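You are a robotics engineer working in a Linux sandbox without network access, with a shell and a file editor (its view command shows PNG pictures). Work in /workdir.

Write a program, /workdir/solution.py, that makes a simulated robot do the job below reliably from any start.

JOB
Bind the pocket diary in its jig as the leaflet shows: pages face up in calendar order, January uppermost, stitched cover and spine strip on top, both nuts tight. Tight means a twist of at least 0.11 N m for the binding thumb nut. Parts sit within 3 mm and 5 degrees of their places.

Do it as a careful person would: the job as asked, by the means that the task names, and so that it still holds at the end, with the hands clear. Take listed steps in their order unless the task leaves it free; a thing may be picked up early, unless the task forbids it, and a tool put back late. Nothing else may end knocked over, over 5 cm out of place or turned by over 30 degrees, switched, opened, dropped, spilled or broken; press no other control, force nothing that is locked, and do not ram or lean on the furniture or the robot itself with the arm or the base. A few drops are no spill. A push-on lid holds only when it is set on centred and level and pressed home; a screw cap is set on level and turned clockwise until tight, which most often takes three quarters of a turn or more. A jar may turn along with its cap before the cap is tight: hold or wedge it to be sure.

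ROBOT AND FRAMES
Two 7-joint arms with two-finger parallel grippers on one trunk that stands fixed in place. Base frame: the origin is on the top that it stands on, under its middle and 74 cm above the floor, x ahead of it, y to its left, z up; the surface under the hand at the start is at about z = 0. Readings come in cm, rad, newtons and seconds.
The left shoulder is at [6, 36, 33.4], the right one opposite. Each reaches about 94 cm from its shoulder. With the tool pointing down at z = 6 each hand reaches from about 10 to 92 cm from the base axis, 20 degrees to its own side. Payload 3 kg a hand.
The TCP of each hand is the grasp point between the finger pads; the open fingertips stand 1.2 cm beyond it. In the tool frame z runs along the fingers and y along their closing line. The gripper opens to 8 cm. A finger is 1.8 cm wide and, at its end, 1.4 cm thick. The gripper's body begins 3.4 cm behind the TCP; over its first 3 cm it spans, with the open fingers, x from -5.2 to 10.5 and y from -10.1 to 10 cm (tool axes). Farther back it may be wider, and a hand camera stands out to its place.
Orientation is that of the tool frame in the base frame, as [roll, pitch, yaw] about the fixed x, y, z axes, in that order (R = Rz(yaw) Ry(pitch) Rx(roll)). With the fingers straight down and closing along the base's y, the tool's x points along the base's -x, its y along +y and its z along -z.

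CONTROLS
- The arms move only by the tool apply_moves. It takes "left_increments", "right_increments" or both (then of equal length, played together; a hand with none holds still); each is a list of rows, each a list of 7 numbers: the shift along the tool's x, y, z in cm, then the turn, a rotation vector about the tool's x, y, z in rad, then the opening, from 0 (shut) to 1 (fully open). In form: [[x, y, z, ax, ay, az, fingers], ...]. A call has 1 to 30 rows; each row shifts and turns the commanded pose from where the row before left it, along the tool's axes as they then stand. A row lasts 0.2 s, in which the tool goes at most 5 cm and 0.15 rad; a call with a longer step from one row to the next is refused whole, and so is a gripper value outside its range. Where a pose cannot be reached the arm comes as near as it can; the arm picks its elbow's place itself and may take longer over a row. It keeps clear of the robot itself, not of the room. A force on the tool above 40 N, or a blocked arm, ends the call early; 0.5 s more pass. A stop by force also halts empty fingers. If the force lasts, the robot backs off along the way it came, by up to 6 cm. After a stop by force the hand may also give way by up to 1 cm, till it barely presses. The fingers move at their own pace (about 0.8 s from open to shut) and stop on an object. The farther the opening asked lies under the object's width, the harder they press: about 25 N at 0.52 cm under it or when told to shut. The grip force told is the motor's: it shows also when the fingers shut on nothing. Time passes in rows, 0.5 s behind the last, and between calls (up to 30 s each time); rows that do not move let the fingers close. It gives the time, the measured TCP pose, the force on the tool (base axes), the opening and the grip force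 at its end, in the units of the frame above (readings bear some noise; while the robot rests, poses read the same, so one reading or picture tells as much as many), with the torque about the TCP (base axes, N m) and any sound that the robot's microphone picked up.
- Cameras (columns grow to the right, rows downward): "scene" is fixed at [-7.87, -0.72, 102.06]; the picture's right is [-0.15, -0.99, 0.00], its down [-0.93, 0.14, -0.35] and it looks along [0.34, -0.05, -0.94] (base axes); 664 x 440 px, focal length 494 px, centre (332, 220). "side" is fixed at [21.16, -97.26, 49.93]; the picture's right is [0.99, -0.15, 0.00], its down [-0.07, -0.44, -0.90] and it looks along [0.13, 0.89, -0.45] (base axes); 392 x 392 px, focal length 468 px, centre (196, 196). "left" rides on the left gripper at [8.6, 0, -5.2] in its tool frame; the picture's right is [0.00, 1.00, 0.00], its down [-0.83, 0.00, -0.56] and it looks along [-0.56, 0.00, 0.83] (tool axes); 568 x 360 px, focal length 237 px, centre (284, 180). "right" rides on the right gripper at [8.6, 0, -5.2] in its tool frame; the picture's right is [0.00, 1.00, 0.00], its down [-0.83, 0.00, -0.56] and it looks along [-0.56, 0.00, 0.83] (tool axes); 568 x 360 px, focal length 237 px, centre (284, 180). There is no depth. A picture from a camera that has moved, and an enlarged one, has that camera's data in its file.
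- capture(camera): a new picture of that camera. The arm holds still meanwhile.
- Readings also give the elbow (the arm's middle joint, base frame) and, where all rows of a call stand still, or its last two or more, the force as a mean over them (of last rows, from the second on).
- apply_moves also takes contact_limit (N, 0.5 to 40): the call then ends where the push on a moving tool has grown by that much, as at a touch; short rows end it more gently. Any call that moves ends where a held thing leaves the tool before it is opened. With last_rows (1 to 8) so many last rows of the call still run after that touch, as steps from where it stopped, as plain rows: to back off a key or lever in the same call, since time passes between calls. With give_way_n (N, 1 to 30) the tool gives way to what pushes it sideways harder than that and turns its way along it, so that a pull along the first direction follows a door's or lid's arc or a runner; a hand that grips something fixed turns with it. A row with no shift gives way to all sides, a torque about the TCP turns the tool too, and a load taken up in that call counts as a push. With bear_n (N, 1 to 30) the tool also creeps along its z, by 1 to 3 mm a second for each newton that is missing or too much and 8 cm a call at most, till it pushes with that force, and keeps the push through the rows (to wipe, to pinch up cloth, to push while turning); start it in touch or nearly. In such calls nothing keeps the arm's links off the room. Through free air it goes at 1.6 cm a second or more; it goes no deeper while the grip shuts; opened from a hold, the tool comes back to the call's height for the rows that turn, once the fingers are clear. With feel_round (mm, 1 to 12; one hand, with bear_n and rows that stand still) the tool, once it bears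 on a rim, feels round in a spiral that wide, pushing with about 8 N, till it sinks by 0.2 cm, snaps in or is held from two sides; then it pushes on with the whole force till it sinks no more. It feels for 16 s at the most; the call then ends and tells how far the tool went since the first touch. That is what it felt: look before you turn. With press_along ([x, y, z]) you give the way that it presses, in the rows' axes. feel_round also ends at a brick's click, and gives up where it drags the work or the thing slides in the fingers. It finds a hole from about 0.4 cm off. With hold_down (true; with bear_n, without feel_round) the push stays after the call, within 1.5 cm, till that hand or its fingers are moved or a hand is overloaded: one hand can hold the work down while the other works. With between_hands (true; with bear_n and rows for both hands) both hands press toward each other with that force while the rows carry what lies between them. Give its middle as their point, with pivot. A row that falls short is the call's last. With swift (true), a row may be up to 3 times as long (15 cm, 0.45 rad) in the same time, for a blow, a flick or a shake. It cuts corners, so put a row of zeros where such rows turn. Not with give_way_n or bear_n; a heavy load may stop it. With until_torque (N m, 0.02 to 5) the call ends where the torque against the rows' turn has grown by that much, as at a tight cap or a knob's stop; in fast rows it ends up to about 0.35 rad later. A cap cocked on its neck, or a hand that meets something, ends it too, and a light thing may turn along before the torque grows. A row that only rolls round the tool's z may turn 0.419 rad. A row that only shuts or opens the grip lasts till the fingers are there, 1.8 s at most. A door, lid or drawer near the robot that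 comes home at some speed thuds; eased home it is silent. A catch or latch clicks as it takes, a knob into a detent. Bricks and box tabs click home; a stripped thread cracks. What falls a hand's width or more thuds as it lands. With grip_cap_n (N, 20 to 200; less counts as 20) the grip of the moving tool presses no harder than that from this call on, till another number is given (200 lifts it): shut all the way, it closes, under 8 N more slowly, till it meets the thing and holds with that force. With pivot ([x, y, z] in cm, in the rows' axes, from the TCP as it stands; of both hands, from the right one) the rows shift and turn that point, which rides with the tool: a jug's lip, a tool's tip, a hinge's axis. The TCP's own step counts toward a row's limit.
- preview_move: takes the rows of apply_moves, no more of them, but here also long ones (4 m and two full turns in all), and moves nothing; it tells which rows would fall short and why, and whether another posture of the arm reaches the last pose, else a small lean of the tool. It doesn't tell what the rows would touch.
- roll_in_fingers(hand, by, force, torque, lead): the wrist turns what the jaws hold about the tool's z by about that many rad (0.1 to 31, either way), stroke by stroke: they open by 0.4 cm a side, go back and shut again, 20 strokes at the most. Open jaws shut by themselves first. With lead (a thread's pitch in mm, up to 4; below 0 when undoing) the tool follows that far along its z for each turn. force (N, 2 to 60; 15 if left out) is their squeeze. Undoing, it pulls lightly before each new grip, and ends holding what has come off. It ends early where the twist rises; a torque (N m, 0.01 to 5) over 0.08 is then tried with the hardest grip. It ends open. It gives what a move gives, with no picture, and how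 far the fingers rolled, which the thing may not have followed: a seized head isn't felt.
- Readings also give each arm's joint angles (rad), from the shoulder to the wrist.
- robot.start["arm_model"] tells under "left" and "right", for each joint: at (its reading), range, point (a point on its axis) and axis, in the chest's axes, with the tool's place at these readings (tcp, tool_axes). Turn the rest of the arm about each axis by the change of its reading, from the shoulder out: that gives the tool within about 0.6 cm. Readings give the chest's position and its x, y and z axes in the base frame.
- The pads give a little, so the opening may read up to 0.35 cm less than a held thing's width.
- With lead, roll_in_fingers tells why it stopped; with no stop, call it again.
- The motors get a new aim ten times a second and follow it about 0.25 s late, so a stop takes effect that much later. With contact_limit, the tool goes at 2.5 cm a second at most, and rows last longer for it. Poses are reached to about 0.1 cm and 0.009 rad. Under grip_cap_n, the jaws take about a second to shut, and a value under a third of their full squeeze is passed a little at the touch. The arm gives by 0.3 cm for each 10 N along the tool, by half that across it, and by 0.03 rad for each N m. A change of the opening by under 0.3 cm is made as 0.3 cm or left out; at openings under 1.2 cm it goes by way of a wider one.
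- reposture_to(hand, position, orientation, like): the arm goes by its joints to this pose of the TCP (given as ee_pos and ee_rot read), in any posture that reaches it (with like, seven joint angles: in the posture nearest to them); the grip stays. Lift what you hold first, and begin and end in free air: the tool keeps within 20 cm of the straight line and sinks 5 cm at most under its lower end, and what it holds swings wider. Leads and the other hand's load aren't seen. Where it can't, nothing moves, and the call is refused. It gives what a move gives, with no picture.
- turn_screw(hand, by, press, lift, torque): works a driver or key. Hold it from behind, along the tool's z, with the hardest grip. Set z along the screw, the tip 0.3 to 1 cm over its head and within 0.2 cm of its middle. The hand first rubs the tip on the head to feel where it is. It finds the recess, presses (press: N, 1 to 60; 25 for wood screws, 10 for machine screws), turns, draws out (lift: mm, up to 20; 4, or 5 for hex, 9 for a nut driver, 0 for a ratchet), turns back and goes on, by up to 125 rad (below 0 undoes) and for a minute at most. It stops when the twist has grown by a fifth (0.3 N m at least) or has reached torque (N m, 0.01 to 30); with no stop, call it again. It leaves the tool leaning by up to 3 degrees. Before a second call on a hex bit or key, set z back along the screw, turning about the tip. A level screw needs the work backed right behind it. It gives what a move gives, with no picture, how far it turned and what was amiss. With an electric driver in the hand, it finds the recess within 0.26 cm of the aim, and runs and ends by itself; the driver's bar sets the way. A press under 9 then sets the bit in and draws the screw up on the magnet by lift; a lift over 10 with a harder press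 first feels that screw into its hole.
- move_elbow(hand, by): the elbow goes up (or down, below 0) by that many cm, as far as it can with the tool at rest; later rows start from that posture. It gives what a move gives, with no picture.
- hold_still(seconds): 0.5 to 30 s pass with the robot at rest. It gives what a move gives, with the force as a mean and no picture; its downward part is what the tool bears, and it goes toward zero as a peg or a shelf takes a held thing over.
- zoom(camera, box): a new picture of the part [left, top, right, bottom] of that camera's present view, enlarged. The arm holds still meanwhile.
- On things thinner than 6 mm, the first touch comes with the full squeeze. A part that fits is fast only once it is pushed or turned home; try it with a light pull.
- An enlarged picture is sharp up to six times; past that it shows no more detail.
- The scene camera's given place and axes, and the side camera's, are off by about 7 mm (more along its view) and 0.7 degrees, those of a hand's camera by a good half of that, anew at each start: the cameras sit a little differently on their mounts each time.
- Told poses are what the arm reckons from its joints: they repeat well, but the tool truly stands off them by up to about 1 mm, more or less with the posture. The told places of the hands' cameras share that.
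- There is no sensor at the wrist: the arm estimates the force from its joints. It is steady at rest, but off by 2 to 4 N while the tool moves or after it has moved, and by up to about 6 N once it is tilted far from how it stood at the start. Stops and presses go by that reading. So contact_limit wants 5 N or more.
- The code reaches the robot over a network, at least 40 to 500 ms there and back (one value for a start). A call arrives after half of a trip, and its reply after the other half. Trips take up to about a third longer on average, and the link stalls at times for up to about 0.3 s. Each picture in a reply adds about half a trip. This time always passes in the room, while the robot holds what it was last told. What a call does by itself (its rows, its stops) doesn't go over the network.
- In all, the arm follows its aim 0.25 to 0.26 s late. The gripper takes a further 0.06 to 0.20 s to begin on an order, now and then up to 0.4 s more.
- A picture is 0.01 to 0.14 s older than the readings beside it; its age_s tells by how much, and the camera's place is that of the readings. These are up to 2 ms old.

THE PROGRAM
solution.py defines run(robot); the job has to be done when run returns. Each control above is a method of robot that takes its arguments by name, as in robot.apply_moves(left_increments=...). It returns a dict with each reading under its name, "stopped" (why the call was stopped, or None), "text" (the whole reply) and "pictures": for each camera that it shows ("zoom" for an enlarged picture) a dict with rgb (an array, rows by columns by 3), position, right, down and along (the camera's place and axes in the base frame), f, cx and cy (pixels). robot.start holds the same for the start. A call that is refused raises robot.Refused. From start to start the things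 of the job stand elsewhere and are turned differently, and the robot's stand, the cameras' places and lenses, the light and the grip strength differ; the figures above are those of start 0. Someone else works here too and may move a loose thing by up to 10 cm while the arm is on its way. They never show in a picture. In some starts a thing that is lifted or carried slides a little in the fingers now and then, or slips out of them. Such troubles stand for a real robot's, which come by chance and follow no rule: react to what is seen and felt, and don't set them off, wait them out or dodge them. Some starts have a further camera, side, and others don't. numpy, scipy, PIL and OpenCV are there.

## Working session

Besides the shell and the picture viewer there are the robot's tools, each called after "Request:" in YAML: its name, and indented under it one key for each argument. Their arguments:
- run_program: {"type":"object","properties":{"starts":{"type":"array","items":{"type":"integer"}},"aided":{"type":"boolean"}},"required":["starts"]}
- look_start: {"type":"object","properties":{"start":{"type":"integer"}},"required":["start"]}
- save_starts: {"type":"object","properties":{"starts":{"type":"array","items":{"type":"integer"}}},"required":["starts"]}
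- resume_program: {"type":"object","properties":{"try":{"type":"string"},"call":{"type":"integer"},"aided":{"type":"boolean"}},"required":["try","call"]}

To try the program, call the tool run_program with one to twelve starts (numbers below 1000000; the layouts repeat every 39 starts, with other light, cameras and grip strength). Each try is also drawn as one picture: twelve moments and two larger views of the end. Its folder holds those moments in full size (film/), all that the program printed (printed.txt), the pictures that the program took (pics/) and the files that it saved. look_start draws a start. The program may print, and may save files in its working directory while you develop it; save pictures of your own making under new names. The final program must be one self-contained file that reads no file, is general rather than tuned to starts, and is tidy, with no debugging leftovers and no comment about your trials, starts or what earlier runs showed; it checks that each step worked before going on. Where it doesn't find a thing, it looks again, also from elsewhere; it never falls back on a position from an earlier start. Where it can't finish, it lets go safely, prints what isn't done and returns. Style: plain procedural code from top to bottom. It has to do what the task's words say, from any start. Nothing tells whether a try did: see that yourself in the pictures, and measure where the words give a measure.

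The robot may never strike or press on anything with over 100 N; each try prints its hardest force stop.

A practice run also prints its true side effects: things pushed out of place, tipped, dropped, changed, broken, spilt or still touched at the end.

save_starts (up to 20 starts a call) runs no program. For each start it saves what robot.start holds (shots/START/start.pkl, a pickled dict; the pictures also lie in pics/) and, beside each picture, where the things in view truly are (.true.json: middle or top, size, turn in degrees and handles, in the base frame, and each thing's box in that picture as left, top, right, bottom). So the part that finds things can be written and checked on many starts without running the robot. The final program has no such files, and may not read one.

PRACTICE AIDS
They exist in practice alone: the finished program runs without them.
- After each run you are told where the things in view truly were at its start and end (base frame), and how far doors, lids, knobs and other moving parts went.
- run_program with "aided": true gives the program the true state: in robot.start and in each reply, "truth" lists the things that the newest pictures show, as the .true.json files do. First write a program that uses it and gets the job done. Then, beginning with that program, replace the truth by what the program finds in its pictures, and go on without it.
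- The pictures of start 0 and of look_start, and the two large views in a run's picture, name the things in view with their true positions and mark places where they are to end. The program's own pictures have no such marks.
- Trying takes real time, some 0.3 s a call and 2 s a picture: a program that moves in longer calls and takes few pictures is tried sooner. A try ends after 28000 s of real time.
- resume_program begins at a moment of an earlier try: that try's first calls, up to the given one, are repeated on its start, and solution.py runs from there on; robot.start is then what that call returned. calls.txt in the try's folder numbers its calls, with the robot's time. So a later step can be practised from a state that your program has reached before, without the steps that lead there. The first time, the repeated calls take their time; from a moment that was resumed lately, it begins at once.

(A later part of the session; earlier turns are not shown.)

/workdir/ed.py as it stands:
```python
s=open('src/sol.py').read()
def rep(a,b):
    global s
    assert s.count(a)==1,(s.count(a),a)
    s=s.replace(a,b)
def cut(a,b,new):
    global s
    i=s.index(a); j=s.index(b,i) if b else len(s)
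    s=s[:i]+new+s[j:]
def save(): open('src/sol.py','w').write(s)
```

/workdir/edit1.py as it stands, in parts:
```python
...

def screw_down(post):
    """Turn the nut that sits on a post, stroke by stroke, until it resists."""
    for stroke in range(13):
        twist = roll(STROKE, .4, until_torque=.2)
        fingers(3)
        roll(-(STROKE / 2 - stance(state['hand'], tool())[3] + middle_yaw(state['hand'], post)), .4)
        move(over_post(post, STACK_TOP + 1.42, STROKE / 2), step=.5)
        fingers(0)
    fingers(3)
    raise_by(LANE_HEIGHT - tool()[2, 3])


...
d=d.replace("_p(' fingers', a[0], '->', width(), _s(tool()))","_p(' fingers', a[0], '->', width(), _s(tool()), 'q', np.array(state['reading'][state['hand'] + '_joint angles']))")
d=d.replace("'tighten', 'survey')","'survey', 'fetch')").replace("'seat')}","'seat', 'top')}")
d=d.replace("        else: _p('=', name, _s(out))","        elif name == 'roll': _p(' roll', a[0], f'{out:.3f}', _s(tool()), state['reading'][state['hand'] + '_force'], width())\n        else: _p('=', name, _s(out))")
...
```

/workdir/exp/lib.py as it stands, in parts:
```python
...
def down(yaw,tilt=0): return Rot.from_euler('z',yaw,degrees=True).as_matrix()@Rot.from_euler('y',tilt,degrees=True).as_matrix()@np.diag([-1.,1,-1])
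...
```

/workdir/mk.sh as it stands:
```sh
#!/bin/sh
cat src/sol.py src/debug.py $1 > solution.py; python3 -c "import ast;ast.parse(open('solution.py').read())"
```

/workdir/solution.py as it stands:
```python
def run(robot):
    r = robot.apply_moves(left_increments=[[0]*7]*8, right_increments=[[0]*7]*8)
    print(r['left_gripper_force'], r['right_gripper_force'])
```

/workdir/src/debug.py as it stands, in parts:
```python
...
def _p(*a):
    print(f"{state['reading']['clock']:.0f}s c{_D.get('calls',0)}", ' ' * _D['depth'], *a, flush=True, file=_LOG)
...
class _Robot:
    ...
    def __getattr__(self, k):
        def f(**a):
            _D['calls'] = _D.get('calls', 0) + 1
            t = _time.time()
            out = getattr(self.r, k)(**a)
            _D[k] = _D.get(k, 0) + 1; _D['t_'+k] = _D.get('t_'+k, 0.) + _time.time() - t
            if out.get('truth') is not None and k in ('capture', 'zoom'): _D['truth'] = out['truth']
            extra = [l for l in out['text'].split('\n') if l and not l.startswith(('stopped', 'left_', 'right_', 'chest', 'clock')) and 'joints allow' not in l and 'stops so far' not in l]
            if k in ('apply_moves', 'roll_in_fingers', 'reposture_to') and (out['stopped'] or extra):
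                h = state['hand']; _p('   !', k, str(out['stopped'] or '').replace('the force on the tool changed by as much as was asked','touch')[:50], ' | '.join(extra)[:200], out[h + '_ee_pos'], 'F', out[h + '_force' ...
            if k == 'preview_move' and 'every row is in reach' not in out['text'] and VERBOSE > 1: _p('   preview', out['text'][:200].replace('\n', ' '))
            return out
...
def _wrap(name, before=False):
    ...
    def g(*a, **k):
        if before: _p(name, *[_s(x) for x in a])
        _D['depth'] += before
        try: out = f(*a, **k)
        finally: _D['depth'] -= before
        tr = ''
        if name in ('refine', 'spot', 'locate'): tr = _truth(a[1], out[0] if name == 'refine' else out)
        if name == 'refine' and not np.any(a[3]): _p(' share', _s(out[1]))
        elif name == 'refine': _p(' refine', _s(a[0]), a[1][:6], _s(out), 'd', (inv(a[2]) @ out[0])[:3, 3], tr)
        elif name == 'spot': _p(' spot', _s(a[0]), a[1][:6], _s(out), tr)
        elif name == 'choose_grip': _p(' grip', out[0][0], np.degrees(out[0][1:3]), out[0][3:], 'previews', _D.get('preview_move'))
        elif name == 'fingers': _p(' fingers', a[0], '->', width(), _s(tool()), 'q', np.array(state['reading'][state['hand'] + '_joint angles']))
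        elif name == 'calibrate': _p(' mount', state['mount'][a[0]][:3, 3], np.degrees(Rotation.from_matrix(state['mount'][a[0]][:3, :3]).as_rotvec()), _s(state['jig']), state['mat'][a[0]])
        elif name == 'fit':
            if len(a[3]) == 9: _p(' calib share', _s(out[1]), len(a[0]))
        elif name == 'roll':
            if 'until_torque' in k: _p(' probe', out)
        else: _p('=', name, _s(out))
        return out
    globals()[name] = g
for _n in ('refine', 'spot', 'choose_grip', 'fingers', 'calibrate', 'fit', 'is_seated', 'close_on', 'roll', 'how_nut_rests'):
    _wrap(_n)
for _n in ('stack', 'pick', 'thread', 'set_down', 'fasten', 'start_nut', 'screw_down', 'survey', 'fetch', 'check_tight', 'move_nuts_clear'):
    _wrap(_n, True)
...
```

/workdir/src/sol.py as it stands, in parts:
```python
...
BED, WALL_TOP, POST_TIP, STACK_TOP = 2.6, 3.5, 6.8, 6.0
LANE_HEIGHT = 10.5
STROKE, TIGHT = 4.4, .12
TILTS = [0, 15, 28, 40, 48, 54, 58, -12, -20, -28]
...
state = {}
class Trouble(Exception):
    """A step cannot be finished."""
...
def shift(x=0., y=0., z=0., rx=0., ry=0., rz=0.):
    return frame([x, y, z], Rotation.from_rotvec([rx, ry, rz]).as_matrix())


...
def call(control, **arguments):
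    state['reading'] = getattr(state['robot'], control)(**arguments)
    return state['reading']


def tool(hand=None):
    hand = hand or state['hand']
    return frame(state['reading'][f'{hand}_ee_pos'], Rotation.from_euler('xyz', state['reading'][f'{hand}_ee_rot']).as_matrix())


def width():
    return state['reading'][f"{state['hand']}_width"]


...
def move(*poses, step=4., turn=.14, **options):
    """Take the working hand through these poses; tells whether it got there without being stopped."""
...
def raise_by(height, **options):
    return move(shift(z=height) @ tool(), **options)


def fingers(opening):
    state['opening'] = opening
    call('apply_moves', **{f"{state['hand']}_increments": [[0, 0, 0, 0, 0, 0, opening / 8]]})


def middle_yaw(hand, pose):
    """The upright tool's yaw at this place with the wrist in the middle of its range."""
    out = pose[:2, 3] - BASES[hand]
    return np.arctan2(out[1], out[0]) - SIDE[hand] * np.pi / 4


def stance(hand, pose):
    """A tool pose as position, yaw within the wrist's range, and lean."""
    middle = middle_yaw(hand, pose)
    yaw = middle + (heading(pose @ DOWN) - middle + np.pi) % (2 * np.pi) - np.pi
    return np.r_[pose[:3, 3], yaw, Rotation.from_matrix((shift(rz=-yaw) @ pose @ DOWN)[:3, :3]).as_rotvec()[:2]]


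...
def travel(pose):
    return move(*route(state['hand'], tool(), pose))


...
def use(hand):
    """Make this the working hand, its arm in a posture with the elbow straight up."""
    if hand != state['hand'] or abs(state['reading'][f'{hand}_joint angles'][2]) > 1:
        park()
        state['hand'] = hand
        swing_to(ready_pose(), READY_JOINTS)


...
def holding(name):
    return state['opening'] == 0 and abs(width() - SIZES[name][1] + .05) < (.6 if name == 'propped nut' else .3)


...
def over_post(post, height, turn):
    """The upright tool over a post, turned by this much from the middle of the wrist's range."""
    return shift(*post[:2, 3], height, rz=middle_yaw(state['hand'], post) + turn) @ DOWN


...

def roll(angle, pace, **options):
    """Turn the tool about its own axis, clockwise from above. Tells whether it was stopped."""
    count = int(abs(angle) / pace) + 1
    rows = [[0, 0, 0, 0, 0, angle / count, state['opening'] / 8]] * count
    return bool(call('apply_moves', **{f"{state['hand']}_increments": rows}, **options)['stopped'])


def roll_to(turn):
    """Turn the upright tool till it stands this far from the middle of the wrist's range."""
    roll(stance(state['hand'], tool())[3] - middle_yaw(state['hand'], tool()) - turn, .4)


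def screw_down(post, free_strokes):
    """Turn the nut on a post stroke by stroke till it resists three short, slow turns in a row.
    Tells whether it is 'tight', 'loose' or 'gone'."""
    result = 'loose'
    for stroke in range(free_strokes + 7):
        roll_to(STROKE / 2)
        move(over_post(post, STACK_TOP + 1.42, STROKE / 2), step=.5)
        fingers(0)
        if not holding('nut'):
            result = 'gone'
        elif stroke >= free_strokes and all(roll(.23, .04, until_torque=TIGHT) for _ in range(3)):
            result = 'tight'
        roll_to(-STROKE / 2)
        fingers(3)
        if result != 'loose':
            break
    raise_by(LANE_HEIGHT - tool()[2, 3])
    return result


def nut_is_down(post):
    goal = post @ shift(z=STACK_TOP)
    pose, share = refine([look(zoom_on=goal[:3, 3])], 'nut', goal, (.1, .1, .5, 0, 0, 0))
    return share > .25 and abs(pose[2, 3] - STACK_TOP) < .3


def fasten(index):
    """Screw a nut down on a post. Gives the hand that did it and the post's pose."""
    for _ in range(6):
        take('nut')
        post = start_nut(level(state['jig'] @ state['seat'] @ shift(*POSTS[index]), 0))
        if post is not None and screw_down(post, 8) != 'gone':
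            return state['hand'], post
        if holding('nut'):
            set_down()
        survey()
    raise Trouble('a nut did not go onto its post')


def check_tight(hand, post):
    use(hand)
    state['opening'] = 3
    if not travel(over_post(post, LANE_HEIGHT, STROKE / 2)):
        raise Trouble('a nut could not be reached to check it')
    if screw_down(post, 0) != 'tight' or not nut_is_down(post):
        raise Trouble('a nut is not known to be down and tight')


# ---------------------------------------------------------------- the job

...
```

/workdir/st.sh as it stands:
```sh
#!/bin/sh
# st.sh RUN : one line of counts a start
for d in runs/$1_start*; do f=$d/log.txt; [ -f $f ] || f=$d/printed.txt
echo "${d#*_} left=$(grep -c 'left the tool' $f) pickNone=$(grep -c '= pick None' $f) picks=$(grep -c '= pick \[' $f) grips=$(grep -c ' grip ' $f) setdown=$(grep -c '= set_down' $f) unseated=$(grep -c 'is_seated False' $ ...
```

Request:
run_program:
  starts: [2,8,9,12,15,21,25,41]
  aided: true

```text
start 2: the program ran to its end; ended at 3 s after 1 calls; force stops 0; side effects: none; picture: runs/040_start2/film.png
truly, at the start (base frame, cm): back cover middle [34.9, 12.9, 4.1], turned -67.0 degrees; purple page block middle [27.0, -27.1, 2.2], turned -94.0 degrees; orange page block middle [18.7, 15.9, 2.2], turned -67.0 degrees; blue page block middle [41.5, -19.1, 2.2], turned -94.0 degrees; yellow page block middle [22.2, 7.6, 2.2], turned -67.0 degrees; green page block middle [40.8, -28.1, 2.2], turned -94.0 degrees; pink page block middle [31.5, 21.2, 2.2], turned -67.0 degrees; stitched front cover middle [27.7, -18.1, 2.2], turned -94.0 degrees; spine strip middle [43.7, -41.2, 1.8], turned -81.0 degrees; binding thumb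 nut middle [6.2, -12.9, 0.6], turned 52.0 degrees; binding thumb nut middle [21.8, -36.8, 0.6], turned 53.0 degrees; strip rest middle [38.8, -42.0, 0.8], turned -81.0 degrees; gathering board middle [34.2, -23.1, 1.0], turned -94.0 degrees; leaflet middle [64.7, -14.1, 13.3], turned -89.0 degrees; cotton reel middle [67.6, -55.0, 2.8], turned -90.0 degrees; cotton reel middle [62.6, -62.0, 2.8], turned -90.0 degrees
truly, at the end (base frame, cm): back cover middle [34.9, 12.9, 4.1], turned -67.0 degrees; purple page block middle [27.0, -27.1, 2.2], turned -94.0 degrees; orange page block middle [18.7, 15.9, 2.2], turned -67.0 degrees; blue page block middle [41.5, -19.1, 2.2], turned -94.0 degrees; yellow page block middle [22.2, 7.6, 2.2], turned -67.0 degrees; green page block middle [40.8, -28.1, 2.2], turned -94.0 degrees; pink page block middle [31.5, 21.2, 2.2], turned -67.0 degrees; stitched front cover middle [27.7, -18.1, 2.2], turned -94.0 degrees; spine strip middle [43.7, -41.2, 1.8], turned -81.0 degrees; binding thumb nut middle [6.2, -12.9, 0.6], turned 52.0 degrees; binding thumb nut middle [21.8, -36.8, 0.6], turned 53.0 degrees; strip rest middle [38.8, -42.0, 0.8], turned -81.0 degrees; gathering board middle [34.2, -23.1, 1.0], turned -94.0 degrees; leaflet middle [64.7, -14.1, 13.3], turned -89.0 degrees; cotton reel middle [67.6, -55.0, 2.8], turned -90.0 degrees; cotton reel middle [62.6, -62.0, 2.8], turned -90.0 degrees
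19.7 20.7

start 8: the program ran to its end; ended at 3 s after 1 calls; force stops 0; side effects: none; picture: runs/040_start8/film.png
truly, at the start (base frame, cm): back cover middle [39.0, 23.4, 4.1], turned -76.0 degrees; purple page block middle [16.4, -14.9, 2.2], turned -94.0 degrees; orange page block middle [23.4, 28.8, 2.2], turned -76.0 degrees; blue page block middle [30.8, -6.9, 2.2], turned -94.0 degrees; yellow page block middle [25.6, 20.1, 2.2], turned -76.0 degrees; green page block middle [30.2, -15.8, 2.2], turned -94.0 degrees; pink page block middle [36.8, 32.2, 2.2], turned -76.0 degrees; stitched front cover middle [17.0, -6.0, 2.2], turned -94.0 degrees; spine strip middle [31.8, -27.3, 1.8], turned -88.0 degrees; binding thumb nut middle [28.8, -37.3, 0.6], turned 132.0 degrees; binding thumb nut middle [23.7, -33.6, 0.6], turned 136.0 degrees; leaflet middle [60.3, 14.1, 13.3], turned -90.0 degrees; gathering board middle [31.2, 26.1, 1.0], turned -76.0 degrees; strip rest middle [26.8, -27.5, 0.8], turned -88.0 degrees; cotton reel middle [67.6, -45.0, 2.8], turned -90.0 degrees; gathering board middle [23.6, -10.9, 1.0], turned -94.0 degrees
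truly, at the end (base frame, cm): back cover middle [39.0, 23.4, 4.1], turned -76.0 degrees; purple page block middle [16.4, -14.9, 2.2], turned -94.0 degrees; orange page block middle [23.4, 28.8, 2.2], turned -76.0 degrees; blue page block middle [30.8, -6.9, 2.2], turned -94.0 degrees; yellow page block middle [25.6, 20.1, 2.2], turned -76.0 degrees; green page block middle [30.2, -15.8, 2.2], turned -94.0 degrees; pink page block middle [36.8, 32.2, 2.2], turned -76.0 degrees; stitched front cover middle [17.0, -6.0, 2.2], turned -94.0 degrees; spine strip middle [31.8, -27.3, 1.8], turned -88.0 degrees; binding thumb nut middle [28.8, -37.3, 0.6], turned 132.0 degrees; binding thumb nut middle [23.7, -33.6, 0.6], turned 136.0 degrees; leaflet middle [60.3, 14.1, 13.3], turned -90.0 degrees; gathering board middle [31.2, 26.1, 1.0], turned -76.0 degrees; strip rest middle [26.8, -27.5, 0.8], turned -88.0 degrees; cotton reel middle [67.6, -45.0, 2.8], turned -90.0 degrees; gathering board middle [23.6, -10.9, 1.0], turned -94.0 degrees
33.3 32.9

start 9: the program ran to its end; ended at 3 s after 1 calls; force stops 0; side effects: none; picture: runs/040_start9/film.png
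truly, at the start (base frame, cm): back cover middle [37.1, 17.1, 4.1], turned -88.0 degrees; purple page block middle [25.5, -19.2, 2.2], turned -89.0 degrees; orange page block middle [22.9, 25.6, 2.2], turned -88.0 degrees; blue page block middle [39.2, -10.0, 2.2], turned -89.0 degrees; yellow page block middle [23.3, 16.6, 2.2], turned -88.0 degrees; green page block middle [39.3, -19.0, 2.2], turned -89.0 degrees; pink page block middle [36.7, 26.1, 2.2], turned -88.0 degrees; stitched front cover middle [25.4, -10.2, 2.2], turned -89.0 degrees; spine strip middle [36.6, -28.0, 1.8], turned -90.0 degrees; binding thumb nut middle [37.0, -35.1, 0.6], turned -135.0 degrees; binding thumb nut middle [14.8, -4.3, 0.6], turned 107.0 degrees; leaflet middle [59.5, 3.0, 13.3], turned -93.0 degrees; gathering board middle [30.0, 21.3, 1.0], turned -88.0 degrees; gathering board middle [32.4, -14.6, 1.0], turned -89.0 degrees; strip rest middle [31.6, -28.0, 0.8], turned -90.0 degrees
truly, at the end (base frame, cm): back cover middle [37.1, 17.1, 4.1], turned -88.0 degrees; purple page block middle [25.5, -19.2, 2.2], turned -89.0 degrees; orange page block middle [22.9, 25.6, 2.2], turned -88.0 degrees; blue page block middle [39.2, -10.0, 2.2], turned -89.0 degrees; yellow page block middle [23.3, 16.6, 2.2], turned -88.0 degrees; green page block middle [39.3, -19.0, 2.2], turned -89.0 degrees; pink page block middle [36.7, 26.1, 2.2], turned -88.0 degrees; stitched front cover middle [25.4, -10.2, 2.2], turned -89.0 degrees; spine strip middle [36.6, -28.0, 1.8], turned -90.0 degrees; binding thumb nut middle [37.0, -35.1, 0.6], turned -135.0 degrees; binding thumb nut middle [14.8, -4.3, 0.6], turned 107.0 degrees; leaflet middle [59.5, 3.0, 13.3], turned -93.0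 degrees; gathering board middle [30.0, 21.3, 1.0], turned -88.0 degrees; gathering board middle [32.4, -14.6, 1.0], turned -89.0 degrees; strip rest middle [31.6, -28.0, 0.8], turned -90.0 degrees
20.6 21.3

start 12: the program ran to its end; ended at 3 s after 1 calls; force stops 0; side effects: none; picture: runs/040_start12/film.png
truly, at the start (base frame, cm): back cover middle [39.5, 20.1, 4.1], turned -94.0 degrees; purple page block middle [29.6, -18.3, 2.2], turned -81.0 degrees; orange page block middle [26.5, 30.2, 2.2], turned -94.0 degrees; blue page block middle [41.8, -7.2, 2.2], turned -81.0 degrees; yellow page block middle [25.8, 21.2, 2.2], turned -94.0 degrees; green page block middle [43.3, -16.1, 2.2], turned -81.0 degrees; pink page block middle [40.2, 29.1, 2.2], turned -94.0 degrees; stitched front cover middle [28.2, -9.5, 2.2], turned -81.0 degrees; spine strip middle [36.6, -28.0, 1.8], turned -90.0 degrees; binding thumb nut middle [37.3, -36.6, 0.6], turned -30.0 degrees; binding thumb nut middle [16.6, -24.8, 0.6], turned -51.0 degrees; leaflet middle [62.7, 4.1, 13.3], turned -89.0 degrees; gathering board middle [35.7, -12.8, 1.0], turned -81.0 degrees; gathering board middle [33.0, 25.1, 1.0], turned -94.0 degrees; strip rest middle [31.6, -28.0, 0.8], turned -90.0 degrees
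truly, at the end (base frame, cm): back cover middle [39.5, 20.1, 4.1], turned -94.0 degrees; purple page block middle [29.6, -18.3, 2.2], turned -81.0 degrees; orange page block middle [26.5, 30.2, 2.2], turned -94.0 degrees; blue page block middle [41.8, -7.2, 2.2], turned -81.0 degrees; yellow page block middle [25.8, 21.2, 2.2], turned -94.0 degrees; green page block middle [43.3, -16.1, 2.2], turned -81.0 degrees; pink page block middle [40.2, 29.1, 2.2], turned -94.0 degrees; stitched front cover middle [28.2, -9.5, 2.2], turned -81.0 degrees; spine strip middle [36.6, -28.0, 1.8], turned -90.0 degrees; binding thumb nut middle [37.3, -36.6, 0.6], turned -30.0 degrees; binding thumb nut middle [16.6, -24.8, 0.6], turned -51.0 degrees; leaflet middle [62.7, 4.1, 13.3], turned -89.0 degrees; gathering board middle [35.7, -12.8, 1.0], turned -81.0 degrees; gathering board middle [33.0, 25.1, 1.0], turned -94.0 degrees; strip rest middle [31.6, -28.0, 0.8], turned -90.0 degrees
32.0 29.6

start 15: the program ran to its end; ended at 3 s after 1 calls; force stops 0; side effects: none; picture: runs/040_start15/film.png
truly, at the start (base frame, cm): back cover middle [37.5, 20.9, 4.1], turned -83.0 degrees; purple page block middle [18.9, -18.4, 2.2], turned -84.0 degrees; orange page block middle [22.7, 28.2, 2.2], turned -83.0 degrees; blue page block middle [31.6, -7.9, 2.2], turned -84.0 degrees; yellow page block middle [23.8, 19.3, 2.2], turned -83.0 degrees; green page block middle [32.6, -16.9, 2.2], turned -84.0 degrees; pink page block middle [36.4, 29.8, 2.2], turned -83.0 degrees; stitched front cover middle [17.9, -9.5, 2.2], turned -84.0 degrees; spine strip middle [34.7, -28.8, 1.8], turned -94.0 degrees; binding thumb nut middle [40.3, -35.2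, 0.6], turned -166.0 degrees; binding thumb nut middle [20.3, 2.0, 0.6], turned 10.0 degrees; leaflet middle [62.1, -5.2, 13.3], turned -99.0 degrees; gathering board middle [25.3, -13.2, 1.0], turned -84.0 degrees; gathering board middle [30.1, 24.5, 1.0], turned -83.0 degrees
truly, at the end (base frame, cm): back cover middle [37.5, 20.9, 4.1], turned -83.0 degrees; purple page block middle [18.9, -18.4, 2.2], turned -84.0 degrees; orange page block middle [22.7, 28.2, 2.2], turned -83.0 degrees; blue page block middle [31.6, -7.9, 2.2], turned -84.0 degrees; yellow page block middle [23.8, 19.3, 2.2], turned -83.0 degrees; green page block middle [32.6, -16.9, 2.2], turned -84.0 degrees; pink page block middle [36.4, 29.8, 2.2], turned -83.0 degrees; stitched front cover middle [17.9, -9.5, 2.2], turned -84.0 degrees; spine strip middle [34.7, -28.8, 1.8], turned -94.0 degrees; binding thumb nut middle [40.3, -35.2, 0.6], turned -166.0 degrees; binding thumb nut middle [20.3, 2.0, 0.6], turned 10.0 degrees; leaflet middle [62.1, -5.2, 13.3], turned -99.0 degrees; gathering board middle [25.3, -13.2, 1.0], turned -84.0 degrees; gathering board middle [30.1, 24.5, 1.0], turned -83.0 degrees
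25.6 25.5

start 21: the program ran to its end; ended at 3 s after 1 calls; force stops 0; side effects: none; picture: runs/040_start21/film.png
truly, at the start (base frame, cm): back cover middle [29.5, 11.3, 4.1], turned -70.0 degrees; purple page block middle [25.8, -27.1, 2.2], turned -96.0 degrees; orange page block middle [13.4, 15.2, 2.2], turned -70.0 degrees; blue page block middle [40.5, -19.7, 2.2], turned -96.0 degrees; yellow page block middle [16.4, 6.7, 2.2], turned -70.0 degrees; green page block middle [39.5, -28.7, 2.2], turned -96.0 degrees; pink page block middle [26.4, 19.8, 2.2], turned -70.0 degrees; stitched front cover middle [26.8, -18.2, 2.2], turned -96.0 degrees; spine strip middle [35.8, -39.7, 1.8], turned -91.0 degrees; binding thumb nut middle [30.4, -48.6, 0.6], turned 173.0 degrees; binding thumb nut middle [29.1, -43.3, 0.9], turned 12.0 degrees; leaflet middle [59.6, -2.3, 13.3], turned -87.0 degrees; gathering board middle [33.1, -23.5, 1.0], turned -96.0 degrees; strip rest middle [30.8, -39.7, 0.8], turned -91.0 degrees; cotton reel middle [67.6, -55.0, 2.8], turned -90.0 degrees; cotton reel middle [62.6, -62.0, 2.8], turned -90.0 degrees
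truly, at the end (base frame, cm): back cover middle [29.5, 11.3, 4.1], turned -70.0 degrees; purple page block middle [25.8, -27.1, 2.2], turned -96.0 degrees; orange page block middle [13.4, 15.2, 2.2], turned -70.0 degrees; blue page block middle [40.5, -19.7, 2.2], turned -96.0 degrees; yellow page block middle [16.4, 6.7, 2.2], turned -70.0 degrees; green page block middle [39.5, -28.7, 2.2], turned -96.0 degrees; pink page block middle [26.4, 19.8, 2.2], turned -70.0 degrees; stitched front cover middle [26.8, -18.2, 2.2], turned -96.0 degrees; spine strip middle [35.8, -39.7, 1.8], turned -91.0 degrees; binding thumb nut middle [30.4, -48.6, 0.6], turned 173.0 degrees; binding thumb nut middle [29.1, -43.3, 0.9], turned 12.0 degrees; leaflet middle [59.6, -2.3, 13.3], turned -87.0 degrees; gathering board middle [33.1, -23.5, 1.0], turned -96.0 degrees; strip rest middle [30.8, -39.7, 0.8], turned -91.0 degrees; cotton reel middle [67.6, -55.0, 2.8], turned -90.0 degrees; cotton reel middle [62.6, -62.0, 2.8], turned -90.0 degrees
17.0 16.7

start 25: the program ran to its end; ended at 3 s after 1 calls; force stops 0; side effects: none; picture: runs/040_start25/film.png
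truly, at the start (base frame, cm): back cover middle [38.9, 18.3, 4.1], turned -102.0 degrees; purple page block middle [27.6, -15.5, 2.2], turned -90.0 degrees; orange page block middle [27.3, 30.0, 2.2], turned -102.0 degrees; blue page block middle [41.4, -6.6, 2.2], turned -90.0 degrees; yellow page block middle [25.4, 21.2, 2.2], turned -102.0 degrees; green page block middle [41.4, -15.6, 2.2], turned -90.0 degrees; pink page block middle [40.8, 27.2, 2.2], turned -102.0 degrees; stitched front cover middle [27.6, -6.6, 2.2], turned -90.0 degrees; spine strip middle [39.1, -27.3, 1.8], turned -81.0 degrees; binding thumb nut middle [16.3, -2.9, 0.6], turned 108.0 degrees; binding thumb nut middle [8.8, -20.6, 0.6], turned -167.0 degrees; leaflet middle [62.0, -3.7, 13.3], turned -89.0 degrees; gathering board middle [34.5, -11.1, 1.0], turned -90.0 degrees; gathering board middle [33.1, 24.2, 1.0], turned -102.0 degrees; strip rest middle [34.1, -28.1, 0.8], turned -81.0 degrees
truly, at the end (base frame, cm): back cover middle [38.9, 18.3, 4.1], turned -102.0 degrees; purple page block middle [27.6, -15.5, 2.2], turned -90.0 degrees; orange page block middle [27.3, 30.0, 2.2], turned -102.0 degrees; blue page block middle [41.4, -6.6, 2.2], turned -90.0 degrees; yellow page block middle [25.4, 21.2, 2.2], turned -102.0 degrees; green page block middle [41.4, -15.6, 2.2], turned -90.0 degrees; pink page block middle [40.8, 27.2, 2.2], turned -102.0 degrees; stitched front cover middle [27.6, -6.6, 2.2], turned -90.0 degrees; spine strip middle [39.1, -27.3, 1.8], turned -81.0 degrees; binding thumb nut middle [16.3, -2.9, 0.6], turned 108.0 degrees; binding thumb nut middle [8.8, -20.6, 0.6], turned -167.0 degrees; leaflet middle [62.0, -3.7, 13.3], turned -89.0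 degrees; gathering board middle [34.5, -11.1, 1.0], turned -90.0 degrees; gathering board middle [33.1, 24.2, 1.0], turned -102.0 degrees; strip rest middle [34.1, -28.1, 0.8], turned -81.0 degrees
29.7 30.5

start 41: the program ran to its end; ended at 3 s after 1 calls; force stops 0; side effects: none; picture: runs/040_start41/film.png
truly, at the start (base frame, cm): back cover middle [34.9, 12.9, 4.1], turned -67.0 degrees; purple page block middle [27.0, -27.1, 2.2], turned -94.0 degrees; orange page block middle [18.7, 15.9, 2.2], turned -67.0 degrees; blue page block middle [41.5, -19.1, 2.2], turned -94.0 degrees; yellow page block middle [22.2, 7.6, 2.2], turned -67.0 degrees; green page block middle [40.8, -28.1, 2.2], turned -94.0 degrees; pink page block middle [31.5, 21.2, 2.2], turned -67.0 degrees; stitched front cover middle [27.7, -18.1, 2.2], turned -94.0 degrees; spine strip middle [43.7, -41.2, 1.8], turned -81.0 degrees; binding thumb nut middle [6.2, -12.9, 0.6], turned 52.0 degrees; binding thumb nut middle [21.8, -36.8, 0.6], turned 53.0 degrees; leaflet middle [64.7, -14.1, 13.3], turned -89.0 degrees; gathering board middle [34.2, -23.1, 1.0], turned -94.0 degrees; strip rest middle [38.8, -42.0, 0.8], turned -81.0 degrees; cotton reel middle [67.6, -55.0, 2.8], turned -90.0 degrees; cotton reel middle [62.6, -62.0, 2.8], turned -90.0 degrees
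truly, at the end (base frame, cm): back cover middle [34.9, 12.9, 4.1], turned -67.0 degrees; purple page block middle [27.0, -27.1, 2.2], turned -94.0 degrees; orange page block middle [18.7, 15.9, 2.2], turned -67.0 degrees; blue page block middle [41.5, -19.1, 2.2], turned -94.0 degrees; yellow page block middle [22.2, 7.6, 2.2], turned -67.0 degrees; green page block middle [40.8, -28.1, 2.2], turned -94.0 degrees; pink page block middle [31.5, 21.2, 2.2], turned -67.0 degrees; stitched front cover middle [27.7, -18.1, 2.2], turned -94.0 degrees; spine strip middle [43.7, -41.2, 1.8], turned -81.0 degrees; binding thumb nut middle [6.2, -12.9, 0.6], turned 52.0 degrees; binding thumb nut middle [21.8, -36.8, 0.6], turned 53.0 degrees; leaflet middle [64.7, -14.1, 13.3], turned -89.0 degrees; gathering board middle [34.2, -23.1, 1.0], turned -94.0 degrees; strip rest middle [38.8, -42.0, 0.8], turned -81.0 degrees; cotton reel middle [67.6, -55.0, 2.8], turned -90.0 degrees; cotton reel middle [62.6, -62.0, 2.8], turned -90.0 degrees
16.9 14.8
```

```bash
cd /workdir && python3 - <<'E'
exec(open('ed.py').read())
cut("def roll(angle","def nut_is_down",'''def roll_to(turn):
    """Turn the upright tool about its own axis till it stands this far from the middle of the wrist's range."""
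    angle = stance(state['hand'], tool())[3] - middle_yaw(state['hand'], tool()) - turn
    count = int(abs(angle) / .4) + 1
    call('apply_moves', **{f"{state['hand']}_increments": [[0, 0, 0, 0, 0, angle / count, state['opening'] / 8]] * count})


def around_nut(post):
    """Bring the open fingers round the nut on a post, with the wrist wound back for a stroke."""
    roll_to(STROKE / 2)
    move(over_post(post, STACK_TOP + 1.42, STROKE / 2), step=.5)


def screw_down(post):
    """Run the nut down its post in long clockwise strokes. Tells whether the fingers found it every time."""
    for _ in range(10):
        around_nut(post)
        fingers(0)
        found = holding('nut')
        if found:
            roll_to(-STROKE / 2)
        fingers(3)
        if not found:
            break
    raise_by(LANE_HEIGHT - tool()[2, 3])
    return found


''')
rep("screw_down(post, 8) != 'gone'","screw_down(post)")
cut("def check_tight","# ---------------------------------------------------------------- the job",'''def tighten(hand, post):
    """Twist a nut till it withstands the twist asked for with hardly any further turn, and see that it is down."""
    use(hand)
    state['opening'] = 3
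    if not travel(over_post(post, LANE_HEIGHT, STROKE / 2)):
        raise Trouble('a nut could not be reached to tighten it')
    for _ in range(6):
        around_nut(post)
        reply = call('roll_in_fingers', hand=hand, by=3, torque=TIGHT, lead=.8)
        tight = 'rose to the torque' in reply['text'] and reply['fingers rolled'] < .1
        fingers(3)
        if tight:
            break
    raise_by(LANE_HEIGHT - tool()[2, 3])
    if not tight or not nut_is_down(post):
        raise Trouble('a nut is not known to be down and tight')


''')
rep("check_tight(hand, post)","tighten(hand, post)")
rep("STROKE, TIGHT = 4.4, .12","STROKE, TIGHT = 4.4, .115")
save()
d=open('src/debug.py').read()
d=d.replace("'close_on', 'roll', ","'close_on', 'nut_is_down', ").replace("'check_tight'","'tighten'").replace("""        elif name == 'roll':
            if 'until_torque' in k: _p(' probe', out)
""","").replace("'->', width(),","'->', width(), state['reading'][state['hand'] + '_gripper_force'],")
d=d.replace("""            if k == 'preview_move' and""","""            if 'bear_n' in a: _p('   bear', round(POST_TIP - out[state['hand'] + '_ee_pos'][2] + state['held'][2, 3], 2), out[state['hand'] + '_ee_pos'], out[state['hand'] + '_force'])
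            if k == 'preview_move' and""")
open('src/debug.py','w').write(d)
E
cat > exp/t8.py <<'E'

_tighten = tighten
def tighten(hand, post):
    try: _tighten(hand, post)
    except Trouble as e: print(e)
    def nut(): return [t['yaw'] for t in state['robot'].capture(camera=hand)['truth'] if 'nut' in t['name'] and abs(t['centre'][0] - post[0, 3]) < 1]
    out = [nut()]
    for tq in (.09, .11, .125, .14, .16, .2):
        around_nut(post); r = call('roll_in_fingers', hand=hand, by=.5, torque=tq, lead=.8); fingers(3)
        out.append(f"{tq}:{r['fingers rolled']}{'s' if r['stopped'] else ''}")
    fingers(0); out.append(state['reading'][hand + '_gripper_force']); fingers(3)
    raise_by(LANE_HEIGHT - tool()[2, 3]); print(hand, *out, nut())
E
./mk.sh exp/t8.py; sed -i 's/loose=$(grep -c .screw_down loose. $f)/rif=$(grep -c roll_in_f $f) spiral=$(grep -c "first touch" $f)/; s/screw_down gone/screw_down False/' st.sh
```

```text
(no output)
```

Request:
run_program:
  starts: [41,21,8,9,33,7]
  aided: true

```text
start 41: the program ran to its end; ended at 1018 s after 517 calls; force stops 0; side effects: none; picture: runs/041_start41/film.png
truly, at the start (base frame, cm): back cover middle [34.9, 12.9, 4.1], turned -67.0 degrees; purple page block middle [27.0, -27.1, 2.2], turned -94.0 degrees; orange page block middle [18.7, 15.9, 2.2], turned -67.0 degrees; blue page block middle [41.5, -19.1, 2.2], turned -94.0 degrees; yellow page block middle [22.2, 7.6, 2.2], turned -67.0 degrees; green page block middle [40.8, -28.1, 2.2], turned -94.0 degrees; pink page block middle [31.5, 21.2, 2.2], turned -67.0 degrees; stitched front cover middle [27.7, -18.1, 2.2], turned -94.0 degrees; spine strip middle [43.7, -41.2, 1.8], turned -81.0 degrees; binding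 thumb nut middle [6.2, -12.9, 0.6], turned 52.0 degrees; binding thumb nut middle [21.8, -36.8, 0.6], turned 53.0 degrees; leaflet middle [64.7, -14.1, 13.3], turned -89.0 degrees; gathering board middle [34.2, -23.1, 1.0], turned -94.0 degrees; strip rest middle [38.8, -42.0, 0.8], turned -81.0 degrees; cotton reel middle [67.6, -55.0, 2.8], turned -90.0 degrees; cotton reel middle [62.6, -62.0, 2.8], turned -90.0 degrees
truly, at the end (base frame, cm): back cover middle [31.6, -5.0, 4.7], turned -91.0 degrees; purple page block middle [31.5, -5.0, 3.1], turned -90.0 degrees; orange page block middle [31.6, -4.9, 3.5], turned -91.0 degrees; blue page block middle [31.6, -5.0, 3.9], turned -90.0 degrees; yellow page block middle [31.6, -5.0, 4.3], turned -90.0 degrees; green page block middle [31.5, -5.0, 4.7], turned -90.0 degrees; pink page block middle [31.6, -4.9, 5.1], turned -90.0 degrees; stitched front cover middle [31.6, -5.0, 5.4], turned -91.0 degrees; spine strip middle [31.5, -3.1, 5.8], turned -91.0 degrees; binding thumb nut middle [28.3, -3.1, 6.6], turned 70.0 degrees; binding thumb nut middle [34.9, -3.1, 6.6], turned -161.0 degrees
left [72.0] 0.09:0.035s 0.11:0.349s 0.125:0.332s 0.14:0.297s 0.16:0.506 0.2:0.506 21.6 [70.0]
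a nut is not known to be down and tight
left [-158.0] 0.09:0.035s 0.11:0.297s 0.125:0.297s 0.14:0.297s 0.16:0.506 0.2:0.506 21.3 [-161.0]
The diary is bound and both nuts are tight.

start 21: the program ran to its end; ended at 1033 s after 536 calls; force stops 0; side effects: none; picture: runs/041_start21/film.png
truly, at the start (base frame, cm): back cover middle [29.5, 11.3, 4.1], turned -70.0 degrees; purple page block middle [25.8, -27.1, 2.2], turned -96.0 degrees; orange page block middle [13.4, 15.2, 2.2], turned -70.0 degrees; blue page block middle [40.5, -19.7, 2.2], turned -96.0 degrees; yellow page block middle [16.4, 6.7, 2.2], turned -70.0 degrees; green page block middle [39.5, -28.7, 2.2], turned -96.0 degrees; pink page block middle [26.4, 19.8, 2.2], turned -70.0 degrees; stitched front cover middle [26.8, -18.2, 2.2], turned -96.0 degrees; spine strip middle [35.8, -39.7, 1.8], turned -91.0 degrees; binding thumb nut middle [30.4, -48.6, 0.6], turned 173.0 degrees; binding thumb nut middle [29.1, -43.3, 0.9], turned 12.0 degrees; leaflet middle [59.6, -2.3, 13.3], turned -87.0 degrees; gathering board middle [33.1, -23.5, 1.0], turned -96.0 degrees; strip rest middle [30.8, -39.7, 0.8], turned -91.0 degrees; cotton reel middle [67.6, -55.0, 2.8], turned -90.0 degrees; cotton reel middle [62.6, -62.0, 2.8], turned -90.0 degrees
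truly, at the end (base frame, cm): back cover middle [31.6, -5.0, 4.7], turned -90.0 degrees; purple page block middle [31.5, -5.0, 3.1], turned -90.0 degrees; orange page block middle [31.6, -5.0, 3.5], turned -90.0 degrees; blue page block middle [31.5, -5.0, 3.9], turned -90.0 degrees; yellow page block middle [31.6, -5.0, 4.3], turned -90.0 degrees; green page block middle [31.5, -5.0, 4.7], turned -90.0 degrees; pink page block middle [31.5, -5.0, 5.1], turned -90.0 degrees; stitched front cover middle [31.5, -5.0, 5.4], turned -91.0 degrees; spine strip middle [31.5, -3.1, 5.8], turned -90.0 degrees; binding thumb nut middle [34.9, -3.1, 6.6], turned -1.0 degrees; binding thumb nut middle [28.3, -3.1, 6.6], turned -151.0 degrees
right [-149.0] 0.09:0.035s 0.11:0.035s 0.125:0.506 0.14:0.035s 0.16:0.506 0.2:0.506 24.4 [-151.0]
right [1.0] 0.09:0.017s 0.11:0.035s 0.125:0.035s 0.14:0.506 0.16:0.506 0.2:0.506 24.4 [-1.0]
The diary is bound and both nuts are tight.

start 8: the program ran to its end; ended at 881 s after 500 calls; force stops 0; side effects: none; picture: runs/041_start8/film.png
truly, at the start (base frame, cm): back cover middle [39.0, 23.4, 4.1], turned -76.0 degrees; purple page block middle [16.4, -14.9, 2.2], turned -94.0 degrees; orange page block middle [23.4, 28.8, 2.2], turned -76.0 degrees; blue page block middle [30.8, -6.9, 2.2], turned -94.0 degrees; yellow page block middle [25.6, 20.1, 2.2], turned -76.0 degrees; green page block middle [30.2, -15.8, 2.2], turned -94.0 degrees; pink page block middle [36.8, 32.2, 2.2], turned -76.0 degrees; stitched front cover middle [17.0, -6.0, 2.2], turned -94.0 degrees; spine strip middle [31.8, -27.3, 1.8], turned -88.0 degrees; binding thumb nut middle [28.8, -37.3, 0.6], turned 132.0 degrees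; binding thumb nut middle [23.7, -33.6, 0.6], turned 136.0 degrees; leaflet middle [60.3, 14.1, 13.3], turned -90.0 degrees; gathering board middle [31.2, 26.1, 1.0], turned -76.0 degrees; strip rest middle [26.8, -27.5, 0.8], turned -88.0 degrees; cotton reel middle [67.6, -45.0, 2.8], turned -90.0 degrees; gathering board middle [23.6, -10.9, 1.0], turned -94.0 degrees
truly, at the end (base frame, cm): back cover middle [31.6, 5.0, 4.7], turned -91.0 degrees; purple page block middle [31.6, 5.0, 3.1], turned -91.0 degrees; orange page block middle [31.6, 5.0, 3.5], turned -90.0 degrees; blue page block middle [31.6, 5.0, 3.9], turned -91.0 degrees; yellow page block middle [31.5, 5.0, 4.3], turned -91.0 degrees; pink page block middle [31.6, 5.0, 5.1], turned -91.0 degrees; stitched front cover middle [31.6, 5.0, 5.4], turned -91.0 degrees; spine strip middle [31.6, 6.9, 5.8], turned -91.0 degrees; binding thumb nut middle [34.9, 6.9, 6.6], turned 101.0 degrees; binding thumb nut middle [28.3, 6.9, 6.6], turned 137.0 degrees
left [138.0] 0.09:0.035s 0.11:0.035s 0.125:0.297s 0.14:0.297s 0.16:0.506 0.2:0.506 43.3 [137.0]
left [101.0] 0.09:0.017s 0.11:0.192s 0.125:0.192s 0.14:0.506 0.16:0.192s 0.2:0.506 43.2 [101.0]
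The diary is bound and both nuts are tight.

start 9: the program ran to its end; ended at 1111 s after 519 calls; force stops 0; side effects: none; picture: runs/041_start9/film.png
truly, at the start (base frame, cm): back cover middle [37.1, 17.1, 4.1], turned -88.0 degrees; purple page block middle [25.5, -19.2, 2.2], turned -89.0 degrees; orange page block middle [22.9, 25.6, 2.2], turned -88.0 degrees; blue page block middle [39.2, -10.0, 2.2], turned -89.0 degrees; yellow page block middle [23.3, 16.6, 2.2], turned -88.0 degrees; green page block middle [39.3, -19.0, 2.2], turned -89.0 degrees; pink page block middle [36.7, 26.1, 2.2], turned -88.0 degrees; stitched front cover middle [25.4, -10.2, 2.2], turned -89.0 degrees; spine strip middle [36.6, -28.0, 1.8], turned -90.0 degrees; binding thumb nut middle [37.0, -35.1, 0.6], turned -135.0 degrees; binding thumb nut middle [14.8, -4.3, 0.6], turned 107.0 degrees; leaflet middle [59.5, 3.0, 13.3], turned -93.0 degrees; gathering board middle [30.0, 21.3, 1.0], turned -88.0 degrees; gathering board middle [32.4, -14.6, 1.0], turned -89.0 degrees; strip rest middle [31.6, -28.0, 0.8], turned -90.0 degrees
truly, at the end (base frame, cm): back cover middle [31.6, 5.0, 4.7], turned -91.0 degrees; purple page block middle [31.6, 5.0, 3.1], turned -91.0 degrees; orange page block middle [31.6, 5.0, 3.5], turned -91.0 degrees; blue page block middle [31.6, 5.1, 3.9], turned -91.0 degrees; yellow page block middle [31.6, 5.0, 4.3], turned -90.0 degrees; green page block middle [31.6, 5.0, 4.7], turned -90.0 degrees; pink page block middle [31.6, 5.0, 5.1], turned -91.0 degrees; stitched front cover middle [31.6, 5.0, 5.4], turned -91.0 degrees; spine strip middle [31.6, 6.9, 5.8], turned -91.0 degrees; binding thumb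 nut middle [28.3, 6.9, 6.6], turned 53.0 degrees; binding thumb nut middle [34.9, 6.9, 6.6], turned 86.0 degrees
right [54.0] 0.09:0.035s 0.11:0.035s 0.125:0.506 0.14:0.297s 0.16:0.506 0.2:0.506 27.0 [53.0]
a nut is not known to be down and tight
left [87.0] 0.09:0.035s 0.11:0.297s 0.125:0.506 0.14:0.506 0.16:0.506 0.2:0.506 27.5 [86.0]
The diary is bound and both nuts are tight.

start 33: the program ran to its end; ended at 1093 s after 594 calls; force stops 0; side effects: none; picture: runs/041_start33/film.png
truly, at the start (base frame, cm): back cover middle [27.3, -11.8, 4.1], turned -104.0 degrees; purple page block middle [25.4, -47.9, 2.2], turned -93.0 degrees; orange page block middle [16.1, 0.3, 2.2], turned -104.0 degrees; blue page block middle [39.6, -39.6, 2.2], turned -93.0 degrees; yellow page block middle [13.9, -8.4, 2.2], turned -104.0 degrees; green page block middle [39.2, -48.5, 2.2], turned -93.0 degrees; pink page block middle [29.5, -3.0, 2.2], turned -104.0 degrees; stitched front cover middle [25.8, -39.0, 2.2], turned -93.0 degrees; spine strip middle [36.6, -58.0, 1.8], turned -90.0 degrees; binding thumb nut middle [11.9, -54.1, 0.6], turned 64.0 degrees; binding thumb nut middle [35.6, -68.0, 0.6], turned -38.0 degrees; leaflet middle [58.2, -27.3, 13.3], turned -94.0 degrees; strip rest middle [31.6, -58.0, 0.8], turned -90.0 degrees; gathering board middle [21.7, -5.8, 1.0], turned -104.0 degrees; gathering board middle [32.5, -43.8, 1.0], turned -93.0 degrees
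truly, at the end (base frame, cm): back cover middle [31.6, -25.0, 4.7], turned -90.0 degrees; purple page block middle [31.6, -24.9, 3.1], turned -90.0 degrees; orange page block middle [31.6, -24.9, 3.5], turned -91.0 degrees; blue page block middle [31.5, -24.9, 3.9], turned -90.0 degrees; yellow page block middle [31.6, -24.9, 4.3], turned -90.0 degrees; green page block middle [31.6, -24.9, 4.7], turned -90.0 degrees; pink page block middle [31.6, -24.9, 5.1], turned -90.0 degrees; stitched front cover middle [31.6, -25.0, 5.4], turned -90.0 degrees; spine strip middle [31.6, -23.1, 5.8], turned -90.0 degrees; binding thumb nut middle [28.3, -23.1, 6.6], turned 34.0 degrees; binding thumb nut middle [34.9, -23.1, 6.6], turned -58.0 degrees
a nut is not known to be down and tight
left [36.0] 0.09:0.035s 0.11:0.297s 0.125:0.297s 0.14:0.297s 0.16:0.506 0.2:0.506 24.6 [34.0]
left [-57.0] 0.09:0.035s 0.11:0.035s 0.125:0.035s 0.14:0.506 0.16:0.506 0.2:0.506 24.9 [-58.0]
The diary is bound and both nuts are tight.

start 7: the program ran to its end; ended at 1231 s after 542 calls; force stops 0; side effects: none; picture: runs/041_start7/film.png
truly, at the start (base frame, cm): back cover middle [41.9, 24.4, 4.1], turned -74.0 degrees; purple page block middle [26.5, -16.5, 2.2], turned -94.0 degrees; orange page block middle [26.1, 29.3, 2.2], turned -74.0 degrees; blue page block middle [40.9, -8.4, 2.2], turned -94.0 degrees; yellow page block middle [28.6, 20.7, 2.2], turned -74.0 degrees; green page block middle [40.3, -17.4, 2.2], turned -94.0 degrees; pink page block middle [39.4, 33.1, 2.2], turned -74.0 degrees; stitched front cover middle [27.2, -7.5, 2.2], turned -94.0 degrees; spine strip middle [37.9, -29.7, 1.8], turned -55.0 degrees; binding thumb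 nut middle [27.6, -36.2, 1.2], turned 49.0 degrees; binding thumb nut middle [17.7, -8.9, 0.6], turned 144.0 degrees; leaflet middle [62.3, -1.8, 13.3], turned -97.0 degrees; gathering board middle [33.7, -12.5, 1.0], turned -94.0 degrees; gathering board middle [34.0, 26.9, 1.0], turned -74.0 degrees; strip rest middle [33.8, -32.5, 0.8], turned -55.0 degrees; cotton reel middle [67.6, -45.0, 2.8], turned -90.0 degrees
truly, at the end (base frame, cm): back cover middle [31.6, 5.0, 4.7], turned -91.0 degrees; purple page block middle [31.7, 5.0, 3.1], turned -91.0 degrees; orange page block middle [31.7, 5.1, 3.5], turned -91.0 degrees; blue page block middle [31.6, 5.0, 3.9], turned -91.0 degrees; yellow page block middle [31.7, 5.0, 4.3], turned -91.0 degrees; green page block middle [31.6, 5.0, 4.7], turned -91.0 degrees; pink page block middle [31.7, 5.0, 5.1], turned -91.0 degrees; stitched front cover middle [31.7, 5.0, 5.4], turned -91.0 degrees; spine strip middle [31.7, 6.9, 5.8], turned -91.0 degrees; binding thumb nut middle [28.3, 6.9, 6.6], turned -12.0 degrees; binding thumb nut middle [34.9, 6.9, 6.6], turned 127.0 degrees
a nut is not known to be down and tight
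left [-11.0] 0.09:0.035s 0.11:0.349s 0.125:0.506 0.14:0.506 0.16:0.506 0.2:0.506 37.0 [-12.0]
left [128.0] 0.09:0.035s 0.11:0.192s 0.125:0.192s 0.14:0.192s 0.16:0.506 0.2:0.506 36.7 [127.0]
The diary is bound and both nuts are tight.
```

```bash
cd /workdir; ./st.sh 041; grep -h "^23" runs/023_start3/calls.txt | head -0; grep -h roll_in runs/023_start3/*.py 2>/dev/null | head -3; cat > exp/t7.py <<'E'

def run(robot):
    robot = _Robot(robot)
    state.update(robot=robot, reading=robot.start, hand='right', load=None, opening=3, mat={}, wide={}, seat=np.eye(4), top=6)
    post = shift(28.32, -3.12)
    def nut(): return [t['yaw'] for t in robot.capture(camera='right')['truth'] if 'nut' in t['name'] and t['centre'][0] < 31]
    try:
        for force, h in ((60, 1.42), (60, 1.27), (60, 1.8)):
            out = []
            for tq in (.11, .125, .14, .16, .2):
                roll_to(1.5)
                move(over_post(post, STACK_TOP + h, 1.5), step=.5)
                r = call('roll_in_fingers', hand='right', by=.4, torque=tq, lead=.8, force=force)
                out.append(f"{tq}:{r['fingers rolled']}{'s' if r['stopped'] else ''}"); fingers(3)
            print(force, h, *out, nut())
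        for pace in (.1, .41):
            out = []
            for tq in (.15, .2, .3, .4):
                for k in range(2):
                    roll_to(2); move(over_post(post, STACK_TOP + 1.42, 2), step=.5); fingers(0)
                    r = call('apply_moves', right_increments=[[0, 0, 0, 0, 0, pace, 0]] * 5, until_torque=tq); fingers(3)
                    out.append(f"{tq}:{(r['stopped'] or ' ' * 16)[15]}")
            print(pace, *out, nut())
    except Exception:
        print(_tb.format_exc()[-400:])
E
./mk.sh exp/t7.py
```

```text
start21 left=0 pickNone=0 picks=12 grips=12 setdown=1 unseated=0 missed=0 nostart=0 gone=0 rif=20 spiral=2 reach=0 surveys=3 | The diary is bound and both nuts are tight.
start33 left=0 pickNone=0 picks=14 grips=14 setdown=3 unseated=0 missed=0 nostart=0 gone=0 rif=20 spiral=1 reach=0 surveys=5 | The diary is bound and both nuts are tight.
start41 left=0 pickNone=0 picks=11 grips=11 setdown=0 unseated=0 missed=0 nostart=0 gone=0 rif=20 spiral=2 reach=0 surveys=2 | The diary is bound and both nuts are tight.
start7 left=0 pickNone=0 picks=12 grips=12 setdown=1 unseated=0 missed=0 nostart=0 gone=0 rif=24 spiral=2 reach=0 surveys=3 | The diary is bound and both nuts are tight.
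start8 left=0 pickNone=0 picks=11 grips=11 setdown=0 unseated=0 missed=0 nostart=0 gone=0 rif=15 spiral=2 reach=3 surveys=2 | The diary is bound and both nuts are tight.
start9 left=0 pickNone=0 picks=11 grips=11 setdown=0 unseated=0 missed=0 nostart=0 gone=0 rif=22 spiral=1 reach=0 surveys=2 | The diary is bound and both nuts are tight.
        r = call('roll_in_fingers', hand='right', by=.6, torque=.14, force=f); print(f, r['right_ee_pos'], nut(), txt())
```

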